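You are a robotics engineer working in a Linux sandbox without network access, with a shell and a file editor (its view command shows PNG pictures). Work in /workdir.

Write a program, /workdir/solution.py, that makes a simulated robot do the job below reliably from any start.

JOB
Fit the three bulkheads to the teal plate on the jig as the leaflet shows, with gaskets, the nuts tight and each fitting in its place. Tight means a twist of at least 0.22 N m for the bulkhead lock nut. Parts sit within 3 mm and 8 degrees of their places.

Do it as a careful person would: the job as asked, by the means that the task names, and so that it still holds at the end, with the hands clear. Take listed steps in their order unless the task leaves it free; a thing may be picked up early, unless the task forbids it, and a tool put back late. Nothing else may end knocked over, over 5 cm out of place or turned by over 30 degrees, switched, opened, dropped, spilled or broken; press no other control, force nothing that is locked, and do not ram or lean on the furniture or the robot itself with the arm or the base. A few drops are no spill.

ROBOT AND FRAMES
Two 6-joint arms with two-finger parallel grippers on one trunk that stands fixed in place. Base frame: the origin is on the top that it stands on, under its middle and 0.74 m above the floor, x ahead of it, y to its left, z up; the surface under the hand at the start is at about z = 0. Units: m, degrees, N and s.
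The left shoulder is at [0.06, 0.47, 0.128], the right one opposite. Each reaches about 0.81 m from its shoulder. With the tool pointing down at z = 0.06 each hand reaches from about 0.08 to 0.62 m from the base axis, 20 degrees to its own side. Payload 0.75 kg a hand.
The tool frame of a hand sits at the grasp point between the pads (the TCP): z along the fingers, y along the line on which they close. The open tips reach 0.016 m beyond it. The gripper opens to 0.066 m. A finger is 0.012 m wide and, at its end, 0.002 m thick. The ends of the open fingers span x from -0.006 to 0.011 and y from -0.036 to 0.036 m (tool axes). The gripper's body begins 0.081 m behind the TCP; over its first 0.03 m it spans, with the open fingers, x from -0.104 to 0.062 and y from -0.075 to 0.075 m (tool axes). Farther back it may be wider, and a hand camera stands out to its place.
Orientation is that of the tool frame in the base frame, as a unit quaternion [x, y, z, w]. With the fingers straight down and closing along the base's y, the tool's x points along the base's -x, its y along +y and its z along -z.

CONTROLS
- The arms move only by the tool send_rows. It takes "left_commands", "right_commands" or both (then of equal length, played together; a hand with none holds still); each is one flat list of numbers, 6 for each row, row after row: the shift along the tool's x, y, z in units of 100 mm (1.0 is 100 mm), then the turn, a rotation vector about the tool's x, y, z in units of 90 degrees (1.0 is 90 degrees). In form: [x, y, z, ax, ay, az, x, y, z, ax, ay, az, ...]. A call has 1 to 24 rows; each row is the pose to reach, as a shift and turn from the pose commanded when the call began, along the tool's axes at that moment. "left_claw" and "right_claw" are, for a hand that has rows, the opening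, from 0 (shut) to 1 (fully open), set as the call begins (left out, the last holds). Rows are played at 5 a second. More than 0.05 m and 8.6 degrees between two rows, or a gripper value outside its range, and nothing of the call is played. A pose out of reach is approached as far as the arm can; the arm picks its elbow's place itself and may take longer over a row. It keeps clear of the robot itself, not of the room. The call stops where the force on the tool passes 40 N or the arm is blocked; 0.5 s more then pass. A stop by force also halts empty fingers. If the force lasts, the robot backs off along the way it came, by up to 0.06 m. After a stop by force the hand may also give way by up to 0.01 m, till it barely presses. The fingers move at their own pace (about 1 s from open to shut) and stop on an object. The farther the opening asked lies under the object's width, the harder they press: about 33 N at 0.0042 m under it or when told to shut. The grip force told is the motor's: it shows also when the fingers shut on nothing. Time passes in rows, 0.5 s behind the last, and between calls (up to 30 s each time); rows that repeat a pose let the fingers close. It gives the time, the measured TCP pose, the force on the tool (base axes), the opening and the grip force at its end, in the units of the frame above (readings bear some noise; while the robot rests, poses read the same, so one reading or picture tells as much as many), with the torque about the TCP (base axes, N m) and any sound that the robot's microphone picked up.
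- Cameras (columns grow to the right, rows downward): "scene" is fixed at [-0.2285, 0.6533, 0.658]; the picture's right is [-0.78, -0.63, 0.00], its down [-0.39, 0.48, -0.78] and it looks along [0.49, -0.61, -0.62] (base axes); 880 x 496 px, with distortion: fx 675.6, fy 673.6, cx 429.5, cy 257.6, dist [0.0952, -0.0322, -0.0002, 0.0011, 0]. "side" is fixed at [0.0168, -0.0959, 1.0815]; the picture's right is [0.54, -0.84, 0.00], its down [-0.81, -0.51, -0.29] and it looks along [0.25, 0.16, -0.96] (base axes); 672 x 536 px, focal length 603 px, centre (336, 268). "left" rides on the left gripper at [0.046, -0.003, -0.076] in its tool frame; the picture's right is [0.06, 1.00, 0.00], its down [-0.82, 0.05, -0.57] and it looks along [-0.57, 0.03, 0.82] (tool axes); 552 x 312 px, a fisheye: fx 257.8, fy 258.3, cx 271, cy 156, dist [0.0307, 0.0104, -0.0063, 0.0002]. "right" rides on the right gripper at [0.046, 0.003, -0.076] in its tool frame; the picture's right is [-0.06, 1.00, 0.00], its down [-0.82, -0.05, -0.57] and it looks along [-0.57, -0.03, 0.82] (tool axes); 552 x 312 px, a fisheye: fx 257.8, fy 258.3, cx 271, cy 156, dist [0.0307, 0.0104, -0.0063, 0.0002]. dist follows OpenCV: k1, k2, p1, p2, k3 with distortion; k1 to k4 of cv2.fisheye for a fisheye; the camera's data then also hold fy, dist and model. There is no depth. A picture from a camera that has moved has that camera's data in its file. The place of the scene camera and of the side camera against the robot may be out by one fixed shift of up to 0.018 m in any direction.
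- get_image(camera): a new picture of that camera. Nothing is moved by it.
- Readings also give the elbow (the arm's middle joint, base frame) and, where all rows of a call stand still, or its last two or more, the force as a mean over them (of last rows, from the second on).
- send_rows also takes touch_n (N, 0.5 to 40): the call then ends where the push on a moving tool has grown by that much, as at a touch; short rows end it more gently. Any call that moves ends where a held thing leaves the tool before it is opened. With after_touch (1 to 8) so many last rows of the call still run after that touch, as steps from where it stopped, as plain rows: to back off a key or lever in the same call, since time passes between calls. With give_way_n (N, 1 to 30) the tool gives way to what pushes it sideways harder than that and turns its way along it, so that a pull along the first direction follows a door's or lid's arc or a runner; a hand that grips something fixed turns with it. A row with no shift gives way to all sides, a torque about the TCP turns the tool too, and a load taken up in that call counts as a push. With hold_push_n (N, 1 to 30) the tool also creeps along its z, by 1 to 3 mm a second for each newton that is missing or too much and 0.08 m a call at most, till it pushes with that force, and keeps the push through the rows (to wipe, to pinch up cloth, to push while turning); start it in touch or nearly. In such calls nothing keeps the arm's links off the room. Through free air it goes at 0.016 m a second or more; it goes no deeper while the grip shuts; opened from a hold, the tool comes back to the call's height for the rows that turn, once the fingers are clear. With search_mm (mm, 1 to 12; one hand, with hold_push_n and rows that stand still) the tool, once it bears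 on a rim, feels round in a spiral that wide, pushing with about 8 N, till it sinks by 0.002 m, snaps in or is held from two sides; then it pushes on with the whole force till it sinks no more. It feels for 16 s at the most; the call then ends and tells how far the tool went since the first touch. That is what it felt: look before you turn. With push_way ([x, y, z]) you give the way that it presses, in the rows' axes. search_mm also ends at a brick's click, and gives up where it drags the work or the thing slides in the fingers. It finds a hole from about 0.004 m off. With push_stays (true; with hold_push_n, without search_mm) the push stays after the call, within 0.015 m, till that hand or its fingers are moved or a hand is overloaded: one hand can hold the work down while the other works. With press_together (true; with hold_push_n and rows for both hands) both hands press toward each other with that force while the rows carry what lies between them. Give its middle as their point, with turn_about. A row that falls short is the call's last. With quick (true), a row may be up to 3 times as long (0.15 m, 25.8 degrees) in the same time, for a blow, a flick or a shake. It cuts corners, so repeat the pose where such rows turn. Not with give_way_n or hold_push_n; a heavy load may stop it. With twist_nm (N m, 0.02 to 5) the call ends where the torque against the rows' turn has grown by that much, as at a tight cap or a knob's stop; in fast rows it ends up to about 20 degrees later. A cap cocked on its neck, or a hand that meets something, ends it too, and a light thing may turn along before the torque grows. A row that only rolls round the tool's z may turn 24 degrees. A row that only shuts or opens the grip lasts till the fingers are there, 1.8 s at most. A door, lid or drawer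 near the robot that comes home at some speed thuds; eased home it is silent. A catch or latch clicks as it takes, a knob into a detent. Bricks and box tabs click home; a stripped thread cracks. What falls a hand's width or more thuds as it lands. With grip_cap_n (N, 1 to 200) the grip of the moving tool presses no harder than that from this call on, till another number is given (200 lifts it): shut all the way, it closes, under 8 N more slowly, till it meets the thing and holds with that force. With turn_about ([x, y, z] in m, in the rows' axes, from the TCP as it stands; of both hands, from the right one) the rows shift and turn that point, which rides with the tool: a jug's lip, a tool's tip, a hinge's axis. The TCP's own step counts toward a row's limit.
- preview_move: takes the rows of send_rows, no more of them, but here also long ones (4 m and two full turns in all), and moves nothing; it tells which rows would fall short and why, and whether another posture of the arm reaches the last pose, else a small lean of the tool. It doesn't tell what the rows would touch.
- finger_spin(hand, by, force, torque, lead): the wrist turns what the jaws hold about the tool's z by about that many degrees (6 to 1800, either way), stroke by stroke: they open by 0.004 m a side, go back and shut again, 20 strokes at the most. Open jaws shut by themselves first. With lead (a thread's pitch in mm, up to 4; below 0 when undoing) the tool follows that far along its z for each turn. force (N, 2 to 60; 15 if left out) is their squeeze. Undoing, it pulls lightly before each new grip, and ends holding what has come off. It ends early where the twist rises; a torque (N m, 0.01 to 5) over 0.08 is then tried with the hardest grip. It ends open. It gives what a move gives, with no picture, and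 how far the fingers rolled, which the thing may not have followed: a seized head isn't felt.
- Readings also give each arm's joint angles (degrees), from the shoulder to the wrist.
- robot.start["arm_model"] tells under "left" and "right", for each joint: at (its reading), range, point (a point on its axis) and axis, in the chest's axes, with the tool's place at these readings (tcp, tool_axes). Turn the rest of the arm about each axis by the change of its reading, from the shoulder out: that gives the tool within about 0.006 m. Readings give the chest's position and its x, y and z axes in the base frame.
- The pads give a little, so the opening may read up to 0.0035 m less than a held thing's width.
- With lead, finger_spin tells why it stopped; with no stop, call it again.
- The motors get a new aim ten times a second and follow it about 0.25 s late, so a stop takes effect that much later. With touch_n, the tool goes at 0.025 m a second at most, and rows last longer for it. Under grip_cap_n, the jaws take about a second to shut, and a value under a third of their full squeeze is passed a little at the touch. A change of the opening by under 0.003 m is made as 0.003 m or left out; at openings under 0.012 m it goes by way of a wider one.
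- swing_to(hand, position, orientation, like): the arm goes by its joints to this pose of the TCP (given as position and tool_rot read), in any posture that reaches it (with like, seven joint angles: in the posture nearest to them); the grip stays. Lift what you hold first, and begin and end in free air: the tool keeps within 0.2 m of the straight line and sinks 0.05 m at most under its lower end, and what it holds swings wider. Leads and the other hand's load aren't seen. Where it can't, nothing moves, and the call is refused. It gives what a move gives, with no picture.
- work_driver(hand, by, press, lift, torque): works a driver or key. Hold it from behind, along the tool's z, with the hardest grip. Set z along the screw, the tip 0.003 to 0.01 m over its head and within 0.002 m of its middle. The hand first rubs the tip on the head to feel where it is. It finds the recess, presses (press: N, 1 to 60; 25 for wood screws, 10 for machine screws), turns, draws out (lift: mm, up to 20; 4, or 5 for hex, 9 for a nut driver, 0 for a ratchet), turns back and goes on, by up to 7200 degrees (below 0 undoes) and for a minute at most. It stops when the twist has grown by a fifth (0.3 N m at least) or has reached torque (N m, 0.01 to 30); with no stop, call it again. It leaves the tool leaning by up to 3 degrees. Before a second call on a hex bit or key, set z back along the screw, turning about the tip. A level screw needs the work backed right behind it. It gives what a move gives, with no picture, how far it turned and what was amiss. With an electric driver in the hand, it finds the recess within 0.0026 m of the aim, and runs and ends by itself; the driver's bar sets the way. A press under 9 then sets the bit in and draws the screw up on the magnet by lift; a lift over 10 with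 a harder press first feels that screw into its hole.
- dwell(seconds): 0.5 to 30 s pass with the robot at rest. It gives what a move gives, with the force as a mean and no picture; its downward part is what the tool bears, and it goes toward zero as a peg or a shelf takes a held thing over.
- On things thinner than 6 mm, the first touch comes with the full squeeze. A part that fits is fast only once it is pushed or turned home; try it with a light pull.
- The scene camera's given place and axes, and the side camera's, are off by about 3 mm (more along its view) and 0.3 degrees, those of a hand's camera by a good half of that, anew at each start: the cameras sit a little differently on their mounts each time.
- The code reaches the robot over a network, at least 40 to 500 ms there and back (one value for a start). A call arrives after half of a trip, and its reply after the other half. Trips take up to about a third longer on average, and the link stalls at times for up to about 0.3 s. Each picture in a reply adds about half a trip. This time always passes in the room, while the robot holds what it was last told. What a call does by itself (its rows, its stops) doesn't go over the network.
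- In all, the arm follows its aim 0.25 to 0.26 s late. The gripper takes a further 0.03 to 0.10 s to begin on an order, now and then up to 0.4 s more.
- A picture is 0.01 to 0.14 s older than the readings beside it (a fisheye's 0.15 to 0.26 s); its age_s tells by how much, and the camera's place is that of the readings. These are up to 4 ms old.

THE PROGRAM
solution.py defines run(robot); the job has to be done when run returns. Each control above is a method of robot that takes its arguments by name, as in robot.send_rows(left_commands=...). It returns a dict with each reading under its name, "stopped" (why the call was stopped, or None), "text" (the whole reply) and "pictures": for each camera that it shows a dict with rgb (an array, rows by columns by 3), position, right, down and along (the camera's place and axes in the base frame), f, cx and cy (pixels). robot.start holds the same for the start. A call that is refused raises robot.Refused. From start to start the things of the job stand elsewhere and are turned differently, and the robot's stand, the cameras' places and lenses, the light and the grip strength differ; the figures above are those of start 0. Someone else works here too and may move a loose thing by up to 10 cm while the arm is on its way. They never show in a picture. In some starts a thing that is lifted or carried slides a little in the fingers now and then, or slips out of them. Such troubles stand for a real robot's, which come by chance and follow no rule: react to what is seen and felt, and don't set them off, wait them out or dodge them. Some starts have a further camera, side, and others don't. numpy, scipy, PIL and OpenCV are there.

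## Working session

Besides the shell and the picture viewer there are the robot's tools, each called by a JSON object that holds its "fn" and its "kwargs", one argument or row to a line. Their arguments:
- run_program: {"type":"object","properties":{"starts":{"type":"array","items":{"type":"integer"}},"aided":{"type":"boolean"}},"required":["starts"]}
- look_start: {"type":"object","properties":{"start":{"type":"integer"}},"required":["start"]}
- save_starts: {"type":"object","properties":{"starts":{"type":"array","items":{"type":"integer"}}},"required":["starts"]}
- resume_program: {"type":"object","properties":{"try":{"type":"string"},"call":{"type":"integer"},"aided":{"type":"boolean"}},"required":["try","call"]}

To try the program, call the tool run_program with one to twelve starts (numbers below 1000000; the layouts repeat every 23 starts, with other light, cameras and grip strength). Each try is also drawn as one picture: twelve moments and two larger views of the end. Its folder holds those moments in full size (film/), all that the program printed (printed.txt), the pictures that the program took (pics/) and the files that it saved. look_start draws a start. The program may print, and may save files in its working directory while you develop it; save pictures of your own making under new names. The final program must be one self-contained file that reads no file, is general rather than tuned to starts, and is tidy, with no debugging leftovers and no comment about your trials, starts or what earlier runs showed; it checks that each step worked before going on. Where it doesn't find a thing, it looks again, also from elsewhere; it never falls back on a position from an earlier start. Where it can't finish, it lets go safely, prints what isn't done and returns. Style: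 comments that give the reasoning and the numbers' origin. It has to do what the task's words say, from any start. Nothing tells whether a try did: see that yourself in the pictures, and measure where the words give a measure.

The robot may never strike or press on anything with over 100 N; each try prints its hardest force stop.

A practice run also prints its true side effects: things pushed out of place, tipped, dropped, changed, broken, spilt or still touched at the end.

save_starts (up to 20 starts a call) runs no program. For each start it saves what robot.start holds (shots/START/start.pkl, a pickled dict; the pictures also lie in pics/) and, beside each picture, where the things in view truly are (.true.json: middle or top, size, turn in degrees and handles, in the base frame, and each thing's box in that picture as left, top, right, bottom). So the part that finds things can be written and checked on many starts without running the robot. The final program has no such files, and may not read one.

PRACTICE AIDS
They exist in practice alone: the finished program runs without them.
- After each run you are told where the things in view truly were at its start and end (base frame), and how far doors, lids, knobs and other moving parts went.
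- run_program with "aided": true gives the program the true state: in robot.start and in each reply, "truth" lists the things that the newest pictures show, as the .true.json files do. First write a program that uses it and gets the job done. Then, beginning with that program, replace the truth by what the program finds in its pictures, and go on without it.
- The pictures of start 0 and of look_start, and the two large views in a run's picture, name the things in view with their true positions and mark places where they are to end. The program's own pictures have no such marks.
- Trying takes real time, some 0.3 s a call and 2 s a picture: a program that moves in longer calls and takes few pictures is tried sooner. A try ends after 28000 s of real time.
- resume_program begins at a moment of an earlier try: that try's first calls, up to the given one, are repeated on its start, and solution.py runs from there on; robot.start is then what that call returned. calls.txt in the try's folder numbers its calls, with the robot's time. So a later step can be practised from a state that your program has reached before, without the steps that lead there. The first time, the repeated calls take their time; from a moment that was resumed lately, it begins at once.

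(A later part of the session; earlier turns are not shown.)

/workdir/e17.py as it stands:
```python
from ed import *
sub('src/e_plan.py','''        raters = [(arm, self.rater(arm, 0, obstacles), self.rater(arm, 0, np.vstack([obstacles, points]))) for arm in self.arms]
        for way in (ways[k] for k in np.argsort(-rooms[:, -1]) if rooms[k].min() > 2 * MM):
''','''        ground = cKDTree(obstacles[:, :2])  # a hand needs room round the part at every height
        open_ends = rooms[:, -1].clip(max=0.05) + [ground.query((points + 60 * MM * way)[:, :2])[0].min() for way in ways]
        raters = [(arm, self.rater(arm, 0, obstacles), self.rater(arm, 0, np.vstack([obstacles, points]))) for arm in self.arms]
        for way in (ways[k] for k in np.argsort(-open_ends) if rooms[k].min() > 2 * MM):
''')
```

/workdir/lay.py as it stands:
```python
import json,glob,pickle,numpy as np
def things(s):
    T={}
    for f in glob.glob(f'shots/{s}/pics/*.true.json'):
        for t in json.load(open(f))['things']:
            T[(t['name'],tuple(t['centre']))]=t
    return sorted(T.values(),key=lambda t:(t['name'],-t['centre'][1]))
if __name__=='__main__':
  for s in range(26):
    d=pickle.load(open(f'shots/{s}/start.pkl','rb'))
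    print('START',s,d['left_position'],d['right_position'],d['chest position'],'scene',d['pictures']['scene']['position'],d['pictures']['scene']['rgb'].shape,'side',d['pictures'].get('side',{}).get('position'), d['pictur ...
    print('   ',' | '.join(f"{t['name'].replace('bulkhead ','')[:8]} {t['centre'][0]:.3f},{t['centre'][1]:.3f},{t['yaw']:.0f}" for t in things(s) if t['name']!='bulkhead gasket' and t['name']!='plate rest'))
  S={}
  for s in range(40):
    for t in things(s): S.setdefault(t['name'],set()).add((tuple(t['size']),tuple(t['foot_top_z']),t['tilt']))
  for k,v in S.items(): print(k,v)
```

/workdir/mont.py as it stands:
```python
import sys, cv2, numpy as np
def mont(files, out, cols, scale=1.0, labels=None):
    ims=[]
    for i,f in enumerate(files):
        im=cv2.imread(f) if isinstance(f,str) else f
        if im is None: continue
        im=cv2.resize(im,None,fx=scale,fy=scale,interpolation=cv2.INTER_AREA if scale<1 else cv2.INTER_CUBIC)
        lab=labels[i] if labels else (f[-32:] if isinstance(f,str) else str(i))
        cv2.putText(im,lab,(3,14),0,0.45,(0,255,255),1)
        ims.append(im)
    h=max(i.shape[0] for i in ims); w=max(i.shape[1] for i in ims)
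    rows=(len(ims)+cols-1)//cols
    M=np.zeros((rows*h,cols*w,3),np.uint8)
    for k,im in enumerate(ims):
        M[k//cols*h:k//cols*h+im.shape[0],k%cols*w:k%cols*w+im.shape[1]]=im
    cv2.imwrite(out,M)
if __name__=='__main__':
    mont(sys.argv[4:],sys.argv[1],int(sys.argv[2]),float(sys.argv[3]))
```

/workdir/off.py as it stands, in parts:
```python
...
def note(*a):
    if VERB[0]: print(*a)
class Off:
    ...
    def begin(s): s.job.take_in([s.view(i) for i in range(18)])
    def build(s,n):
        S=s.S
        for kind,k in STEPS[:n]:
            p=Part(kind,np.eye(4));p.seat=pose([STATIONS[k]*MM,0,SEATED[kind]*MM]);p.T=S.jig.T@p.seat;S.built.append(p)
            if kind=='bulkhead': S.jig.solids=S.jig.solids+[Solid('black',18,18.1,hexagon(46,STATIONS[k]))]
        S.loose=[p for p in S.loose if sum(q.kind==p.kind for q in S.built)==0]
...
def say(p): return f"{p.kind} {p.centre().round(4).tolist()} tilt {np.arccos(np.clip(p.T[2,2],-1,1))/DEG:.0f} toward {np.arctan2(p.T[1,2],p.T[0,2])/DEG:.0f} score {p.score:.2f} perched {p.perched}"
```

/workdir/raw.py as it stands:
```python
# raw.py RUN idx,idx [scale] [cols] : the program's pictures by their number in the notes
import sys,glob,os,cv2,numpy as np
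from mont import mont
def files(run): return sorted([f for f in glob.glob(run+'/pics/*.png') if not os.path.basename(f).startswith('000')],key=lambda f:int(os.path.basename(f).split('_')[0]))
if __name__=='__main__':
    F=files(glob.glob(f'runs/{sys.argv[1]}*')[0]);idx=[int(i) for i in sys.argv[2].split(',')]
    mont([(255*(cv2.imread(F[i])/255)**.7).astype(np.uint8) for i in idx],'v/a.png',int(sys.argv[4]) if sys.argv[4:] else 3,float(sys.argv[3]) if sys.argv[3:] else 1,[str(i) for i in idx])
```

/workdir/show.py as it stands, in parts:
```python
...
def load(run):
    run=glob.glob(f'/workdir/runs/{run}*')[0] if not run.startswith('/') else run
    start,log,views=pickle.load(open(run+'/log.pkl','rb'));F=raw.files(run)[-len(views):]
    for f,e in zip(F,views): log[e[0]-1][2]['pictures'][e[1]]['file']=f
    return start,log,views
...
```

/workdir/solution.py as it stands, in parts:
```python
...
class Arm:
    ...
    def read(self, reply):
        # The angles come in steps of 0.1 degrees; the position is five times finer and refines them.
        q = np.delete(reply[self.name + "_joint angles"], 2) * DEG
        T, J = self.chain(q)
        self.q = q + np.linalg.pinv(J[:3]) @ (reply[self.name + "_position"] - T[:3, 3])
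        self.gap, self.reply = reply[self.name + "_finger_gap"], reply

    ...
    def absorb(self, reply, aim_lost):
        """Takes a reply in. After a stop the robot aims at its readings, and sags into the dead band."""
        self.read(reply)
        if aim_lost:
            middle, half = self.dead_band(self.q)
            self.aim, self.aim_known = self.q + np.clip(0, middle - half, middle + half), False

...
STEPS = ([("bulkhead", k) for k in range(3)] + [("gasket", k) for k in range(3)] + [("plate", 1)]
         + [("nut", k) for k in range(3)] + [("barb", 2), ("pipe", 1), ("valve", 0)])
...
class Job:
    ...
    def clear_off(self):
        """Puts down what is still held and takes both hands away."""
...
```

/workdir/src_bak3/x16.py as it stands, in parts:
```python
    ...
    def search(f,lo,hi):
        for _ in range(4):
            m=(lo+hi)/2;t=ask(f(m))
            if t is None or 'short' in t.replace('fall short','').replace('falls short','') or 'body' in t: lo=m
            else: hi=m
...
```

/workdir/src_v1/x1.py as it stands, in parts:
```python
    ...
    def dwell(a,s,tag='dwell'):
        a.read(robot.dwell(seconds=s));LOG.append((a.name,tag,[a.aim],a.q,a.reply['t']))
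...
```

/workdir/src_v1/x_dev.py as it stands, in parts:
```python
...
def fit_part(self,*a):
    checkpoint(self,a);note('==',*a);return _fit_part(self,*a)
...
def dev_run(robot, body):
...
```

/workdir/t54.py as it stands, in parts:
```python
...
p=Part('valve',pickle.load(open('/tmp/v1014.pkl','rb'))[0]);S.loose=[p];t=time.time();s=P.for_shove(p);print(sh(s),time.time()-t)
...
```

```bash
cd /workdir && sed -i "s#'src/e_plan.py'#'e_plan.py'#" e17.py && python e17.py && time python t54.py
cat > mko.py <<'EOF'
# mko.py RUN NBUILT xN : dev build that resumes a run without a log, from an offline look at its first sweep
import sys,gzip,base64
from off import *
run,n,x=sys.argv[1],int(sys.argv[2]),sys.argv[3]
o=Off(run);o.begin();S=o.S;loose=list(S.loose);o.build(n)
kinds={k for k,_ in STEPS[:n+1]};S.loose=[p for p in loose if p.kind not in kinds]
P=lambda p:p and {k:v for k,v in vars(p).items() if k in('kind','T','score','distance','seat','perched','tight')}
ARM_STATE=('errors','extra_lag','q','gap','aim','aim_known','mount','given_mount','hold','grip_gap')
st=dict(arms=[{**{k:getattr(a,k) for k in ARM_STATE},'held':None,'parked':False} for a in o.job.arms],jig=P(S.jig),loose=[P(p) for p in S.loose],built=[P(p) for p in S.built],
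        leaflet=S.leaflet,votes=S.votes.astype(np.uint8),doubt=S.doubt,ridge=o.P.ridge,label=None,pictures={h:p for h,p in o.start['pictures'].items() if h in('left','right')},
        readings={k:v for k,v in o.start.items() if k.startswith(('left_','right_'))})
code=''.join(open(f).read() for f in sorted(glob.glob('src/[a-h]_*.py')))+open('src/x_dev.py').read()+open(f'src/{x}.py').read()
code+=f"\nCHECKPOINT=(0,{base64.b64encode(gzip.compress(pickle.dumps(st)))!r})\n"
open('solution.py','w').write(code);compile(code,'s','exec');print([say(p) for p in S.loose])
EOF
cat > src/x20.py <<'EOF'
def body(job):
    r=job.robot.dwell(seconds=0.5)
    for a in job.arms:
        a.absorb(r,True)
    try:
        for kind,k in STEPS[len(job.scene.built):][:1]:
            job.fit_part(kind,k)
        print('ALL DONE')
    except Trouble as t: print('FAILED',t);note('FAILED',str(t))
    job.clear_off()
def run(robot): dev_run(robot,body)
EOF
python pm.py 040_start1016 0:0 4 0.5 2>&1 | tail -1; cat pm.py
```

```text
0.2080380214946226 -0.09828774805925146
1016 None | ('right', [0.23, -0.061, 0.024], [0.266, 0.001, 0.024], 150, 0) 0.8 1.3
edge28 1 (np.float64(1.96), 'right', True, 'lean', 28, 'slope', 19, [0.278, -0.081, 0.005]) | ('right', [0.262, -0.03, 0.007], [0.262, -0.102, 0.007], 180, 20) 1.2 2.0
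edge28 -1 (np.float64(1.85), 'right', True, 'lean', 28, 'slope', 19, [0.138, -0.081, 0.005]) | ('right', [0.154, -0.106, 0.007], [0.154, -0.034, 0.007], 0, 20) 1.0 4.8
edge45 1 None | ('right', [0.225, -0.048, 0.024], [0.276, -0.099, 0.024], 30, 0) 0.7 0.8
edge45 -1 None | ('right', [0.193, -0.062, 0.024], [0.123, -0.081, 0.024], 30, 0) 0.9 0.8
edge60 1 (np.float64(0.52), 'right', True, 'lean', 36, 'slope', 26, [0.248, -0.053, 0.027]) | ('right', [0.225, -0.048, 0.028], [0.276, -0.099, 0.028], 30, 0) 0.1 0.5
edge60 -1 (np.float64(0.5), 'right', True, 'lean', 36, 'slope', 26, [0.168, -0.084, 0.027]) | ('left', [0.191, -0.068, 0.028], [0.119, -0.068, 0.028], -90, 20) 0.1 0.4
edge75 1 (np.float64(0.51), 'right', True, 'lean', 46, 'slope', 14, [0.251, -0.051, 0.026]) | ('right', [0.228, -0.047, 0.03], [0.279, -0.098, 0.03], 30, 0) 0.1 0.6
edge75 -1 (np.float64(0.28), 'left', False, 'lean', 46, 'slope', 14, [0.165, -0.051, 0.026]) | ('right', [0.186, -0.068, 0.03], [0.114, -0.068, 0.03], 90, 0) 0.2 0.4
stub0 (np.float64(1.39), 'right', True, 'lean', 41, 'slope', 12, [0.238, -0.201, 0.036]) | ('right', [0.22, -0.218, 0.041], [0.239, -0.149, 0.041], 150, 20) 0.4 3.6
round0 None | None 0.5 2.9
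stub90 (np.float64(1.14), 'right', True, 'lean', 32, 'slope', -24, [0.192, -0.151, 0.033]) | ('left', [0.246, -0.159, 0.033], [0.174, -0.159, 0.033], -90, 40) 0.3 0.8
round90 None | None 0.7 1.2
stub180 (np.float64(1.42), 'right', True, 'lean', 41, 'slope', 12, [0.178, -0.166, 0.036]) | ('right', [0.203, -0.154, 0.041], [0.167, -0.217, 0.041], -30, 40) 0.4 2.0
round180 None | None 0.6 2.6
('right', [0.027, -0.065, 0.02], [0.078, -0.014, 0.02], 120, 40) 1.7939221858978271
(np.float64(-0.24), 'right', False, 'lean', 11, 'slope', -10, [0.12, 0.052, 0.011])
ValueError: max() iterable argument is empty
# pm.py RUN a b [cols] [scale]: montage of the program's pictures a..b (index into get_image calls)
from dev import *
import raw
run=glob.glob(f'/workdir/runs/{sys.argv[1]}*')[0];F=raw.files(run)
calls=[int(l.split()[0]) for l in open(run+'/calls.txt') if 'get_image' in l];F=F[-len(calls):]
idx=[int(i) for i in sys.argv[2].split(',')] if ',' in sys.argv[2] else list(range(*map(int,sys.argv[2].split(':'))))
sc=float(sys.argv[4]) if len(sys.argv)>4 else .6
mont([cv2.resize(cv2.imread(F[i]),None,fx=sc,fy=sc,interpolation=cv2.INTER_AREA) for i in idx],'v/a.png',int(sys.argv[3]),1,[f"{i%len(F)} c{calls[i]} {F[i].split('_')[-1][0]}" for i in idx])
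print(len(F))
real	0m59.147s
user	0m57.342s
sys	0m0.502s
```

```bash
cd /workdir && python mko.py 040_start1016 5 x20
```

```text
['plate [0.2762, 0.1758, 0.0045] tilt 0 toward -136 score 0.61 perched False', 'pipe [0.4535, -0.3476, 0.0512] tilt 0 toward 81 score 0.98 perched False', 'barb [0.2098, -0.4097, 0.0378] tilt 1 toward 88 score 0.97 perched False', 'nut [0.3706, -0.3191, 0.0077] tilt 0 toward -170 score 0.99 perched False', 'nut [0.0783, -0.1933, 0.0077] tilt 0 toward 51 score 0.98 perched False', 'valve [0.0554, -0.2823, 0.0472] tilt 0 toward 95 score 0.82 perched False', 'nut [0.1785, -0.2887, 0.0076] tilt 0 toward 47 score 0.91 perched False']
```

{"fn": "resume_program", "kwargs": {
  "try": "040_start1016",
  "call": 249
}}

```text
start 1016: the program ran to its end; ended at 1444 s after 530 calls; force stops 19, the hardest at 48 N; side effects: none; picture: runs/043_start1016/film.png
truly, at the start (base frame, m): bulkhead plate middle [0.276, 0.177, 0.024], turned -89.0 degrees; small bulkhead middle [0.064, -0.1, 0.016], turned -75.0 degrees; bulkhead gasket middle [0.349, -0.007, 0.019], turned -83.0 degrees; small bulkhead middle [0.049, 0.281, 0.016], turned 172.0 degrees; bulkhead gasket middle [0.358, -0.076, 0.019], turned -83.0 degrees; small bulkhead middle [0.368, 0.081, 0.016], turned 155.0 degrees; bulkhead gasket middle [0.366, -0.146, 0.019], turned -83.0 degrees; drain valve middle [0.052, -0.283, 0.044], turned -127.0 degrees; overflow pipe middle [0.45, -0.355, 0.048], turned -61.0 degrees; return barb middle [0.206, -0.412, 0.037], turned -66.0 degrees; bulkhead lock nut middle [0.177, -0.292, 0.008], turned -51.0 degrees; bulkhead lock nut middle [0.076, -0.194, 0.008], turned 112.0 degrees; bulkhead lock nut middle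 [0.367, -0.324, 0.008], turned -148.0 degrees; gasket board middle [0.358, -0.076, 0.009], turned -83.0 degrees; fitting board middle [0.275, -0.38, 0.014], turned -90.0 degrees; plate rest middle [0.276, 0.177, 0.01], turned -89.0 degrees
truly, at the end (base frame, m): bulkhead plate middle [0.276, 0.177, 0.024], turned -89.0 degrees; small bulkhead middle [0.208, -0.185, 0.034], turned -150.0 degrees; bulkhead gasket middle [0.205, -0.183, 0.046], turned -99.0 degrees; small bulkhead middle [0.208, -0.015, 0.034], turned -150.0 degrees; bulkhead gasket middle [0.208, -0.014, 0.028], turned -94.0 degrees; small bulkhead middle [0.208, -0.099, 0.034], turned 150.0 degrees; bulkhead gasket middle [0.208, -0.099, 0.028], turned -109.0 degrees; drain valve middle [0.052, -0.283, 0.044], turned -127.0 degrees; overflow pipe middle [0.45, -0.355, 0.048], turned -61.0 degrees; return barb middle [0.206, -0.412, 0.037], turned -66.0 degrees; bulkhead lock nut middle [0.177, -0.292, 0.008], turned -51.0 degrees; bulkhead lock nut middle [0.076, -0.194, 0.008], turned 112.0 degrees; bulkhead lock nut middle [0.367, -0.324, 0.008], turned -148.0 degrees; fitting board middle [0.275, -0.38, 0.014], turned -90.0 degrees; plate rest middle [0.276, 0.177, 0.01], turned -89.0 degrees
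FAILED the gasket could not be fitted
```

```bash
cd /workdir && ls runs | tail -3 && grep -v " press \| jig score" runs/043_start1016/notes.txt | cut -c1-220 | head -70; grep -c . runs/043_start1016/notes.txt
```

```text
040_start1022
042_start1018
043_start1016
#1 p-1 == gasket 2
#46 p17 seen [] 8
#46 p17 take gasket right True 0.82 [0.253 -0.036 0.019] h36/l38 [0.209 -0.183 0.026] h60/l15
#49 p18 closely ('gasket', np.float64(0.74)) [-1.8 1.2 -0.4]
#51 p19 closely ('gasket', np.float64(0.78)) [0.4 0.8 -0.5]
#54 p19 gripped gasket 6.50 19.30 [-0.445 0.192 -0.104]
#56 p20 hold 0.54 1.14 [0.3 -0.1 -0.8 0.1 -0.9 0.0]
#60 p21 SLID 0.62 0.88 [0.2 0.1 -0.2 0.1 -1.6 -0.0]
#60 p21 line up [-0.2 2.3 -19.6 -1.1 1.0 0.3]
#64 p22 line up [-0.1 -0.1 0.9 0.1 -0.0 -0.2]
#78 p23 at seat [0.0 0.0 0.0 0.0 0.0 7.4 0.0]
#78 p23 placed gasket 0.74 [-1.5 1.4 19.7 -43.5 7.1 124.8]
#82 p24 at seat [0.0 0.0 0.0 0.0 0.0 9.2 0.0]
#82 p24 placed gasket 0.92 [-1.0 1.4 20.3 -43.7 7.4 124.6]
#94 p25 STOP send_rows stopped in row 6 (right hand): the force on the tool passed its limit at 41 N (the readings are from after the stop); the commanded pose is now the measured one
#94 p25 pushed 55.55 False 6.53
#99 p26 at seat [0.0 0.0 0.0 0.0 0.0 7.5 0.0]
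#99 p26 placed gasket 0.75 [-1.9 1.3 18.9 21.1 -38.6 -119.2]
#103 p27 at seat [0.0 0.0 0.0 0.0 0.0 9.6 0.0]
#103 p27 placed gasket 0.96 [-1.4 1.4 19.6 20.6 -38.5 -120.0]
#116 p28 STOP send_rows stopped in row 6 (right hand): the force on the tool passed its limit at 41 N (the readings are from after the stop); the commanded pose is now the measured one
#116 p28 pushed 55.88 False 6.03
#121 p29 at seat [0.0 0.0 0.0 0.0 1.7 8.3 0.0]
#121 p29 placed gasket 0.83 [-1.0 0.7 19.1 21.2 -37.9 -118.7]
#125 p30 at seat [0.0 0.0 0.0 0.0 0.0 8.5 0.0]
#125 p30 placed gasket 0.85 [-0.6 1.0 19.3 21.0 -38.4 -119.0]
#140 p31 STOP send_rows stopped in row 5 (right hand): the force on the tool passed its limit at 42 N (the readings are from after the stop); the commanded pose is now the measured one
#140 p31 pushed 56.98 False 5.85
#145 p32 at seat [0.0 0.0 0.0 0.0 0.0 8.6 0.0]
#145 p32 placed gasket 0.86 [-1.0 0.4 18.9 22.0 -37.8 -116.4]
#149 p33 at seat [0.0 0.0 0.0 0.0 0.0 9.3 0.0]
#149 p33 placed gasket 0.93 [-0.6 0.7 19.1 21.9 -38.0 -116.7]
#162 p34 STOP send_rows stopped in row 5 (right hand): the force on the tool passed its limit at 41 N (the readings are from after the stop); the commanded pose is now the measured one
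#162 p34 pushed 59.31 False 4.25
#167 p35 at seat [0.0 0.0 0.0 0.0 0.0 8.2 0.0]
#167 p35 placed gasket 0.82 [-1.9 0.9 18.8 22.5 -39.0 -116.1]
#171 p36 at seat [0.0 0.0 0.0 0.0 0.0 8.6 0.0]
#171 p36 placed gasket 0.86 [-1.9 1.3 18.6 22.6 -39.5 -116.4]
#191 p37 STOP send_rows stopped in row 6 (right hand): the force on the tool passed its limit at 40 N (the readings are from after the stop); the commanded pose is now the measured one
#191 p37 pushed 59.36 False 6.23
#196 p38 at seat [0.0 0.0 0.0 0.0 0.0 7.6 0.0]
#196 p38 placed gasket 0.76 [-1.5 0.7 18.6 22.5 -39.7 -117.1]
#200 p39 at seat [0.0 0.0 0.0 0.0 0.0 8.9 0.0]
#200 p39 placed gasket 0.89 [-0.9 0.9 19.3 22.5 -40.1 -117.5]
#213 p40 STOP send_rows stopped in row 6 (right hand): the force on the tool passed its limit at 42 N (the readings are from after the stop); the commanded pose is now the measured one
#213 p40 pushed 57.90 False 6.03
#218 p41 at seat [0.0 0.0 0.0 0.0 0.0 8.5 0.0]
#218 p41 placed gasket 0.85 [-1.5 0.4 18.8 22.6 -39.5 -116.5]
#222 p42 at seat [0.0 0.0 0.0 0.0 0.0 8.9 0.0]
#222 p42 placed gasket 0.89 [-1.5 1.0 18.5 22.3 -39.8 -116.8]
#236 p43 STOP send_rows stopped in row 6 (right hand): the force on the tool passed its limit at 42 N (the readings are from after the stop); the commanded pose is now the measured one
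#236 p43 pushed 58.39 False 5.79
#241 p44 at seat [0.0 0.0 0.0 0.0 2.0 8.3 0.0]
#241 p44 placed gasket 0.83 [-1.3 0.8 18.7 22.4 -39.3 -116.9]
#245 p45 at seat [0.0 0.0 0.0 0.0 0.0 9.2 0.0]
#245 p45 placed gasket 0.92 [-1.4 1.1 18.6 22.5 -39.8 -117.3]
#261 p46 STOP send_rows stopped in row 5 (right hand): the force on the tool passed its limit at 43 N (the readings are from after the stop); the commanded pose is now the measured one
#261 p46 pushed 58.37 False 5.71
#266 p47 at seat [0.0 0.0 0.0 0.0 0.0 7.7 0.0]
#266 p47 placed gasket 0.77 [-1.2 0.7 18.8 22.8 -39.6 -116.2]
#270 p48 at seat [0.0 0.0 0.0 0.0 0.0 8.9 0.0]
#270 p48 placed gasket 0.89 [-0.7 1.0 19.2 22.7 -39.9 -116.2]
#290 p49 STOP send_rows stopped in row 6 (right hand): the force on the tool passed its limit at 42 N (the readings are from after the stop); the commanded pose is now the measured one
#290 p49 pushed 59.13 False 4.64
#295 p50 at seat [0.0 0.0 0.0 0.0 1.6 7.4 0.0]
#295 p50 placed gasket 0.74 [-1.4 0.1 18.8 22.9 -39.7 -115.8]
#299 p51 at seat [0.0 0.0 0.0 0.0 0.0 8.7 0.0]
#299 p51 placed gasket 0.87 [-1.1 0.5 18.9 23.0 -39.8 -116.1]
#313 p52 STOP send_rows stopped in row 5 (right hand): the force on the tool passed its limit at 42 N (the readings are from after the stop); the commanded pose is now the measured one
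#313 p52 pushed 59.38 False 4.90
372
```

View /workdir/runs/043_start1016/film.png

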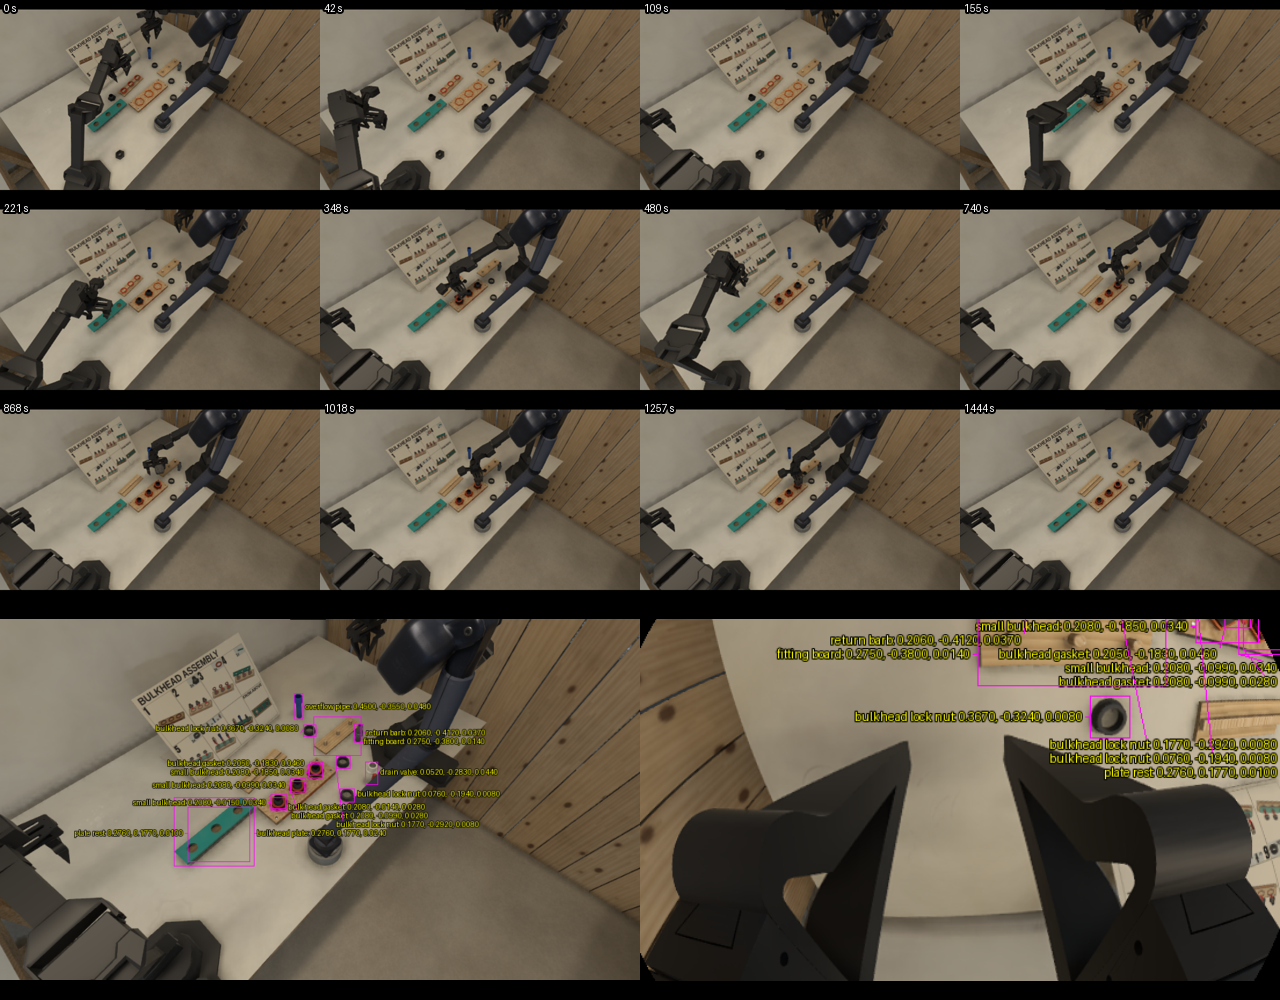

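```bash
cd /workdir && python - <<'EOF'
from dev import *
import raw
run='/workdir/runs/043_start1016';F=raw.files(run);print(len(F))
log=pickle.load(open(run+'/log.pkl','rb'));n=len(log[2]);F=F[-n:];print(n)
idx=[19,20,21,22,23,24,25,26,27]
mont([cv2.imread(F[i]) for i in idx],'v/a.png',3,1,[str(i) for i in idx])
EOF
sed -n 1,60p runs/043_start1016/notes.txt | grep press | cut -c1-200 | head -24; sed -n 1,175p src/b_shapes.py | grep -n -i -A3 "gasket\|bulkhead"
```

```text
81
80
#86 p25 press 0 [0.0 0.4 25.4 0.0 -0.0 0.1] [-0.2 -2.7 -2.8]
#87 p25 press 0 [0.0 0.5 19.9 0.1 -0.1 -0.1] [-1.3 -0.3 -3.7]
#88 p25 press 0 [-0.6 1.0 14.6 0.0 0.1 0.1] [-0.8 1.1 -2.0]
#89 p25 press 0 [-0.3 0.4 9.1 -0.1 0.2 -0.0] [0.1 2.7 -0.5]
#90 p25 press 0 [-0.2 1.5 7.1 0.4 0.0 0.1] [1.6 5.3 4.8]
#91 p25 press 5 [-0.1 1.4 6.9 0.4 -0.0 -0.1] [1.7 2.8 11.7]
#92 p25 press 10 [-0.1 1.3 6.8 0.5 0.1 -0.2] [1.2 2.7 14.7]
#93 p25 press 15 [-0.1 1.4 6.7 0.5 -0.1 -0.1] [2.3 2.3 21.2]
#107 p28 press 0 [-0.2 0.2 26.0 -0.2 0.0 0.1] [-2.4 -1.1 -2.8]
#108 p28 press 0 [0.1 1.8 21.1 0.0 0.1 -0.0] [2.2 3.8 -0.5]
#109 p28 press 0 [0.1 0.9 15.1 -0.1 0.1 0.0] [1.3 2.8 -1.0]
#110 p28 press 0 [-0.7 1.2 9.9 -0.1 0.2 0.1] [0.4 0.7 -2.5]
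#111 p28 press 0 [-0.7 1.7 6.9 0.3 -0.1 0.1] [-2.9 -5.1 0.4]
#112 p28 press 0 [-0.6 1.8 6.2 0.3 -0.0 0.3] [-0.5 -1.6 10.3]
#113 p28 press 5 [-0.6 1.7 6.2 0.4 0.0 0.2] [2.4 5.8 12.6]
#114 p28 press 10 [-0.6 1.6 6.2 0.4 0.0 -0.1] [0.4 -0.7 13.6]
#115 p28 press 15 [-0.7 1.7 6.1 0.5 0.0 0.0] [1.5 2.3 20.2]
121:    bulkhead=[Solid("black", 0, 8.5, hexagon(44.2)), Solid("black", 8.5, 32, Circle(27.5))],
122:    gasket=turned_part("red", [(44, 4)], Circle(30)),
123-    plate=[Solid("teal", 0, 8, box(250, 58), *[Circle(31, x) for x in STATIONS])],
124-    nut=turned_part("black", [(45.6, 3), (41, 15)]) + [Solid("shade", z, z + 0.1, Circle(30.5)) for z in (-0.1, 15)],
125-    barb=turned_part("grey", [(20.4, 29), (30, 43), (18, 67), (16, 73)]) + [Solid("bore", 73, 73.1, Circle(11.8))],
```

View /workdir/v/a.png

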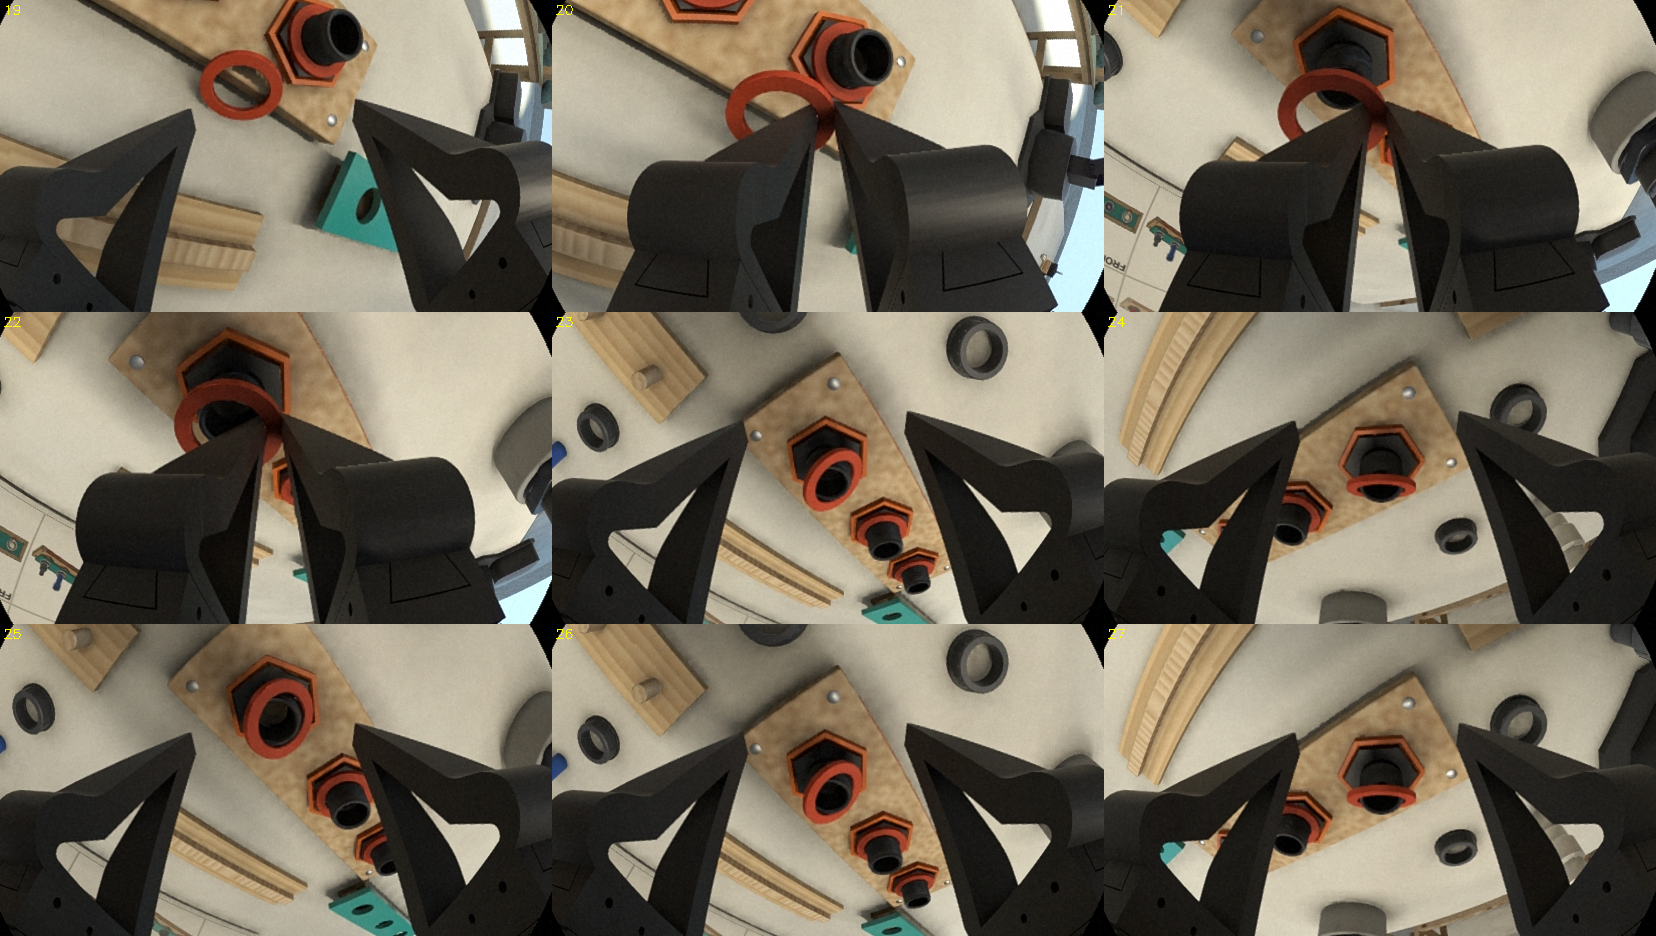

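```bash
cd /workdir && python - <<'EOF'
import glob,re,numpy as np
from scipy.spatial.transform import Rotation as R
for f in sorted(glob.glob('runs/0[3-4]*/notes.txt')):
    out=[]
    for l in open(f):
        m=re.search(r'placed gasket ([\d.]+) \[(.*)\]',l)
        if m:
            v=np.array(m[2].split(),float)
            if len(v)==6:
                t=np.degrees(np.arccos(R.from_rotvec(np.radians(v[3:])).as_matrix()[2,2]));out.append(f"({np.hypot(*v[:2]):.1f},z{v[2]:.0f},t{t:.0f})")
        if ' pushed ' in l: out.append('P'+l.split()[-2][0])
        if '== gasket' in l: out.append('|')
        if 'take gasket' in l: out.append('T'+l.split()[-1].split('/')[-1])
    if out: print(f.split('/')[1],' '.join(out)[:260])
EOF
python - <<'EOF'
from dev import *
log=pickle.load(open('/workdir/runs/043_start1016/log.pkl','rb'))
for i in range(62,80):
    n,k,r=log[1][i]
    if 'right_position' in r: print(i+1,n,np.round(r['right_position'],4),r['right_finger_gap'],r['right_contact_force'],k.get('right_claw'),len(k.get('right_commands',[]))//6)
    else: print(i+1,n)
EOF
```

```text
031_start1 | Tl0 PT (0.7,z2,t1) | Tl0 PT (0.9,z1,t0) (0.5,z-1,t1) | Tl0 PT (0.7,z1,t1)
031_start12 | Tl0 PT (1.0,z2,t1) | Tl0 PT (0.4,z0,t0) | Tl0 PF (0.3,z5,t1) (0.5,z5,t1) PT (0.6,z1,t1)
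031_start14 | Tl0 PT (0.4,z1,t1) | Tl0 PT (0.9,z1,t1) | Tl0 PF (0.8,z17,t24) (0.4,z18,t24) PF PT (0.7,z1,t1)
031_start15 | Tl0 PT (0.8,z1,t1) | Tl0 PT (0.5,z2,t1) | Tl0 PT (0.8,z1,t0)
031_start16 | Tl0 PT (0.7,z1,t1) | Tl0 PT (0.2,z1,t1) | Tl0 PT (0.5,z-0,t1)
031_start17 | Tl0 PT (0.8,z1,t1) | Tl0 PT (0.7,z0,t0) | Tl0 PF (0.7,z5,t0) (0.6,z5,t1) PT (0.3,z0,t1)
031_start18 | Tl0 PT (0.6,z2,t1) | Tl0 PT (0.7,z-0,t0) | Tl0 PT (0.7,z0,t0)
031_start19 | Tl0 PT (0.5,z0,t1) | Tl0 PT (0.7,z1,t1) | Tl0 PT (1.1,z2,t1)
031_start20 | Tl0 PF (1.0,z6,t2) (0.6,z6,t1) PT (0.7,z2,t1) | Tl0 PT (0.4,z3,t1) | Tl0 PT (0.7,z-0,t0)
031_start22 | Tl0 PT (0.6,z0,t1) | Tl0 PT (0.8,z1,t0) | Tl0 PF (6.0,z13,t11) (3.3,z22,t21) PF PF PF PF (2.8,z21,t21) (0.8,z1,t0)
031_start8 | Tl0 PT (0.8,z2,t1) | Tl0 PF (0.7,z0,t0) (4.5,z7,t8) PT (0.4,z1,t0) (0.3,z-1,t0) Tl0 Tl0 Tl0 Tl0 Tl0 Tl30 Tl30 Tl0 PF PF PF PF (0.6,z0,t0) (1.0,z1,t0) PT (1.9,z-3,t0) (0.3,z0,t0) Tl0 Tl0 PF (1.6,z20,t17) (1.8,z5,t0) PF PF PT (0.6,z2,t1) |
033_start10 | Tl0 PF (0.5,z1,t0) (1.2,z18,t30) Tl0 Tl0 Tl0 Tl0 Tl0 Tl0 Tl0 Tl0 Tl0 Tl0 Tl0 Tl0 Tl0 Tl0 Tl0 Tl0 Tl0 Tl0 Tl0
034_start10 | Tl0 PT (0.6,z1,t1) | Tl0 PF (1.1,z18,t24) (0.6,z18,t25) | Tl0 PT (0.3,z3,t0) (0.5,z-0,t1)
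035_start10 | PT (0.6,z3,t1) (0.3,z0,t1)
036_start0 | Tl0 PF (0.4,z19,t17) (0.7,z17,t17) PT (0.2,z2,t1) | Tl0 PT (0.6,z-0,t1) | Tl0 PF (1.4,z-1,t0) (0.0,z0,t0)
036_start1 | Tl0 PT (0.7,z1,t1) | Tl0 PT (0.6,z2,t0) | Tl0 PT (0.4,z2,t1)
036_start12 | Tl0 PT (0.7,z2,t1) | Tl0 PT (0.7,z2,t2) | Tl0 PT (0.4,z-0,t1)
036_start18 | Tl0 PT (5.4,z6,t12) (0.9,z1,t0) Tl0 Tl0 PT (2.5,z-1,t1) (1.9,z2,t1) Tl0 Tl0 PF (1.3,z7,t1) (1.1,z7,t2) PF (1.0,z8,t2) (0.7,z4,t1) PF (1.0,z8,t2) (0.6,z4,t1) PF (0.9,z8,t2) (1.2,z7,t2) PF (1.6,z9,t5) (0.7,z4,t1) PF (1.9,z8,t8) (1.1,z5,t2) PF (1.9,z8,t4) (3.1,
036_start20 | Tl0 PT (0.6,z0,t0) | Tl0 PT (0.6,z-0,t0) | Tl0 PT (0.6,z1,t0)
036_start21 | Tl0 PT (0.6,z1,t1) | Tl0 PT (0.2,z-1,t1) | Tl0 PT (0.2,z-1,t1)
036_start22 | Tl0 PT (0.4,z1,t0) | Tl0 PT (0.7,z1,t1) | Tl0 PT (0.8,z3,t1)
036_start3 | Tl0 PT (0.4,z3,t1) | Tl0 PT (0.7,z-0,t0) | Tl0 PF (0.6,z20,t10) (1.7,z22,t10) PF (0.5,z3,t1) (0.2,z5,t0) PT (0.6,z1,t1)
036_start5 | Tl0 PF (0.6,z17,t18) (0.6,z18,t18) PT (0.7,z2,t1) | Tl0 PT (0.7,z1,t1) | Tl0 PT (0.7,z2,t1)
036_start7 | Tl0 PT (0.4,z1,t1) | Tl0 PT (0.3,z1,t0) | Tl0 PT (0.1,z1,t0)
036_start8 | Tl0 PT (0.4,z-1,t0) | Tl0 PF (0.2,z19,t27) (0.0,z18,t25) PT (0.8,z2,t1) | Tl0 PT (0.2,z19,t21) (0.9,z19,t21) PF (0.7,z19,t21) (0.2,z19,t22) PF (0.8,z2,t1) (0.2,z1,t1) PT (0.3,z1,t0)
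036_start9 | Tl0 PT (0.9,z1,t0) | Tl0 PT (0.4,z-0,t1) | Tl0 PT (0.2,z0,t1)
037_start18 | Tl30 (2.2,z22,t43) (2.3,z22,t41) Tl0 Tl0 Tl0 Tl0 Tl0 Tl0 Tl0 Tl0 Tl0 Tl0 Tl0 Tl0 Tl0 Tl0 Tl0 Tl0 Tl0 Tl0 Tl0
038_start18 | Tl30 PT (0.9,z3,t1)
043_start1016 | Tl15 (2.1,z20,t35) (1.7,z20,t36) PF (2.3,z19,t36) (2.0,z20,t36) PF (1.2,z19,t36) (1.2,z19,t36) PF (1.1,z19,t36) (0.9,z19,t36) PF (2.1,z19,t37) (2.3,z19,t38) PF (1.7,z19,t38) (1.3,z19,t38) PF (1.6,z19,t38) (1.8,z18,t38) PF (1.5,z19,t37) (1.8,z19,t38) PF (1.4,
63 send_rows [ 0.2  -0.18  0.07] 0.0065 [-1.4, -2.4, -3.3] None 3
64 get_image
65 send_rows [ 0.2  -0.18  0.06] 0.0065 [1.3, 4.5, 2.6] None 3
66 send_rows [ 0.2  -0.18  0.06] 0.0065 [-0.6, -2.1, -0.5] None 3
67 send_rows [ 0.2  -0.18  0.07] 0.0065 [-0.5, -0.6, -1.1] None 3
68 send_rows [ 0.2  -0.18  0.06] 0.0065 [0.9, 3.9, -0.8] None 3
69 send_rows [ 0.2  -0.18  0.06] 0.0065 [-0.6, 2.8, -0.6] None 3
70 send_rows [ 0.2  -0.18  0.06] 0.0065 [0.2, 0.4, 0.2] None 3
71 send_rows [ 0.2  -0.18  0.06] 0.0065 [0.4, 0.9, -0.2] None 3
72 send_rows [ 0.2  -0.18  0.06] 0.0065 [0.0, 1.5, -0.6] None 3
73 send_rows [ 0.2  -0.18  0.06] 0.0065 [1.6, 3.9, 0.7] None 3
74 send_rows [ 0.19 -0.18  0.06] 0.0172 [-5.2, 2.1, 0.3] 0.2803030303030303 3
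75 send_rows [ 0.19 -0.18  0.08] 0.0185 [-1.0, 1.1, -3.3] None 5
76 send_rows [ 0.19 -0.18  0.14] 0.0658 [-1.4, 0.1, -4.0] 1.0 5
77 send_rows [ 0.19 -0.23  0.1 ] 0.0658 [1.6, 5.1, 1.7] 1.0 8
78 get_image
79 send_rows [ 0.19 -0.24  0.14] 0.0658 [-1.4, -1.5, -2.9] 1.0 4
80 send_rows [ 0.22 -0.25  0.14] 0.0658 [-1.5, -1.8, 1.2] 1.0 12
```

```bash
cd /workdir && sed -n 95,172p src/b_shapes.py; grep -n "ACROSS" -r src_v1/*.py
```

```text
            enter, leave = hole.span(eye, rays)
            inside = (enter <= near) & (near < leave)
            near[inside], colour[inside] = leave[inside], self.inner
        return np.where((0 < near) & (near < far), near, FAR), colour

    def edges(self, eye):
        """Points that may lie on an edge as seen from the eye, and the edge's direction."""
        feet = self.outer.uprights(eye)
        heights = np.arange(self.z0 + 1.5 * MM, self.z1 - 1 * MM, 3 * MM)
        points = np.c_[np.repeat(feet, len(heights), 0), np.tile(heights, len(feet))]
        return np.vstack([self.points, points]), np.vstack([self.ways, np.tile(Z, (len(points), 1))])


def turned_part(colour, stages, *holes):
    """Round stages, each a diameter and the height where it ends."""
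    floors = [0] + [top for _, top in stages]
    return [Solid(colour, floor, top, Circle(diameter), *holes) for floor, (diameter, top) in zip(floors, stages)]


# Measured from close pictures. Each origin is in the middle of the underside; the long things
# lie along x, and the valve's handle is at +x. Deep bores are left out: they are as dark as their rims.
PITCH = 85
STATIONS = (-PITCH, 0, PITCH)
SHAPES = dict(
    jig=[Solid("wood", 0, 18, box(280, 88.7))]
    + [Solid("orange", 18, 24, hexagon(54, x), hexagon(46, x)) for x in STATIONS],
    bulkhead=[Solid("black", 0, 8.5, hexagon(44.2)), Solid("black", 8.5, 32, Circle(27.5))],
    gasket=turned_part("red", [(44, 4)], Circle(30)),
    plate=[Solid("teal", 0, 8, box(250, 58), *[Circle(31, x) for x in STATIONS])],
    nut=turned_part("black", [(45.6, 3), (41, 15)]) + [Solid("shade", z, z + 0.1, Circle(30.5)) for z in (-0.1, 15)],
    barb=turned_part("grey", [(20.4, 29), (30, 43), (18, 67), (16, 73)]) + [Solid("bore", 73, 73.1, Circle(11.8))],
    pipe=turned_part("blue", [(20.4, 71), (28.5, 95)]),
    valve=turned_part("white", [(20.4, 26), (28, 44.5), (36, 64), (32, 66)])
    + [Solid("shade", 66, 66.5, Circle(21.3)), Solid("white", 66, 88, Circle(28.5), Circle(21.3)),
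       Solid("white", 47, 57, box(9, 9.5, 21.5)), Solid("red", 31, 78, box(8, 10.4, 29.7))])


class Part:
    def __init__(self, kind, T, perched=False):
        self.kind, self.T, self.solids = kind, T, SHAPES[kind]
        self.perched = perched  # it lies on something whose height and slope are not known
        self.origin = None  # where it was picked up
        self.seat, self.felt = None, False  # once built: its pose on the jig, and that it was felt to be home
        self.cloud = np.vstack([solid.points for solid in self.solids])
        self.middle = (self.cloud.min(0) + self.cloud.max(0)) / 2
        self.radius = norm(self.cloud - self.middle).max() + 2 * MM
        self.height = self.cloud[:, 2].max()
        # The share of its outline that a picture bore out, and what is fair: white hardly shows on the table.
        self.score, self.fair, self.distance = 0.0, 0.45 if kind == "valve" else 0.6, FAR

    def seen_in(self, view):
        self.distance = norm(self.centre() - view.eye)
        return self

    def worth(self):
        """A near picture tells more than a far one."""
        return self.score - self.fair - self.distance

    def centre(self):
        return apply(self.T, self.middle)

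    def points(self):
        return apply(self.T, self.cloud)


def cast(parts, eye, rays):
    """Depth, colour and index of the part that each ray meets first."""
    depth, colour, who = np.full(len(rays), FAR), np.zeros(len(rays), int), np.full(len(rays), -1)
    for index, part in enumerate(parts):
        off = part.centre() - eye
        near = np.nonzero(off @ off - (rays @ off) ** 2 < part.radius ** 2)[0]
        own_eye, own_rays = apply(inverse(part.T), eye), rays[near] @ part.T[:3, :3]
        for solid in part.solids if len(near) else []:
            its_depth, its_colour = solid.hit(own_eye, own_rays)
            nearer = its_depth < depth[near]
            hits = near[nearer]
            depth[hits], colour[hits], who[hits] = its_depth[nearer], its_colour[nearer], index
    return depth, colour, who
src_v1/e_plan.py:13:ACROSS = Handling(2, 44, 15, (30, -30, 15, -15, 0, -40))  # and a gasket that leans steeply, by its outside
src_v1/e_plan.py:53:    return ACROSS if part.kind == "gasket" and not upright(part) else HANDLING[part.kind]
src_v1/e_plan.py:74:        shifts, heights = (6 * MM * Z,), [max(min(heights[0] + 11, part.height / MM - 6), ACROSS.tips)]
src_v1/f_job.py:165:        arm.set_gap(0, 10 if handling is ACROSS else 5, grip_cap_n=5 if handling is ACROSS else 200)
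src_v1/f_job.py:169:        if not -(25 if handling is ACROSS else 4) < arm.gap / MM - width < 2:  # the pads give by up to 3.5 mm, rubber more
src_v1/f_job.py:174:        self.chances = 0 if handling is ACROSS else 2
```

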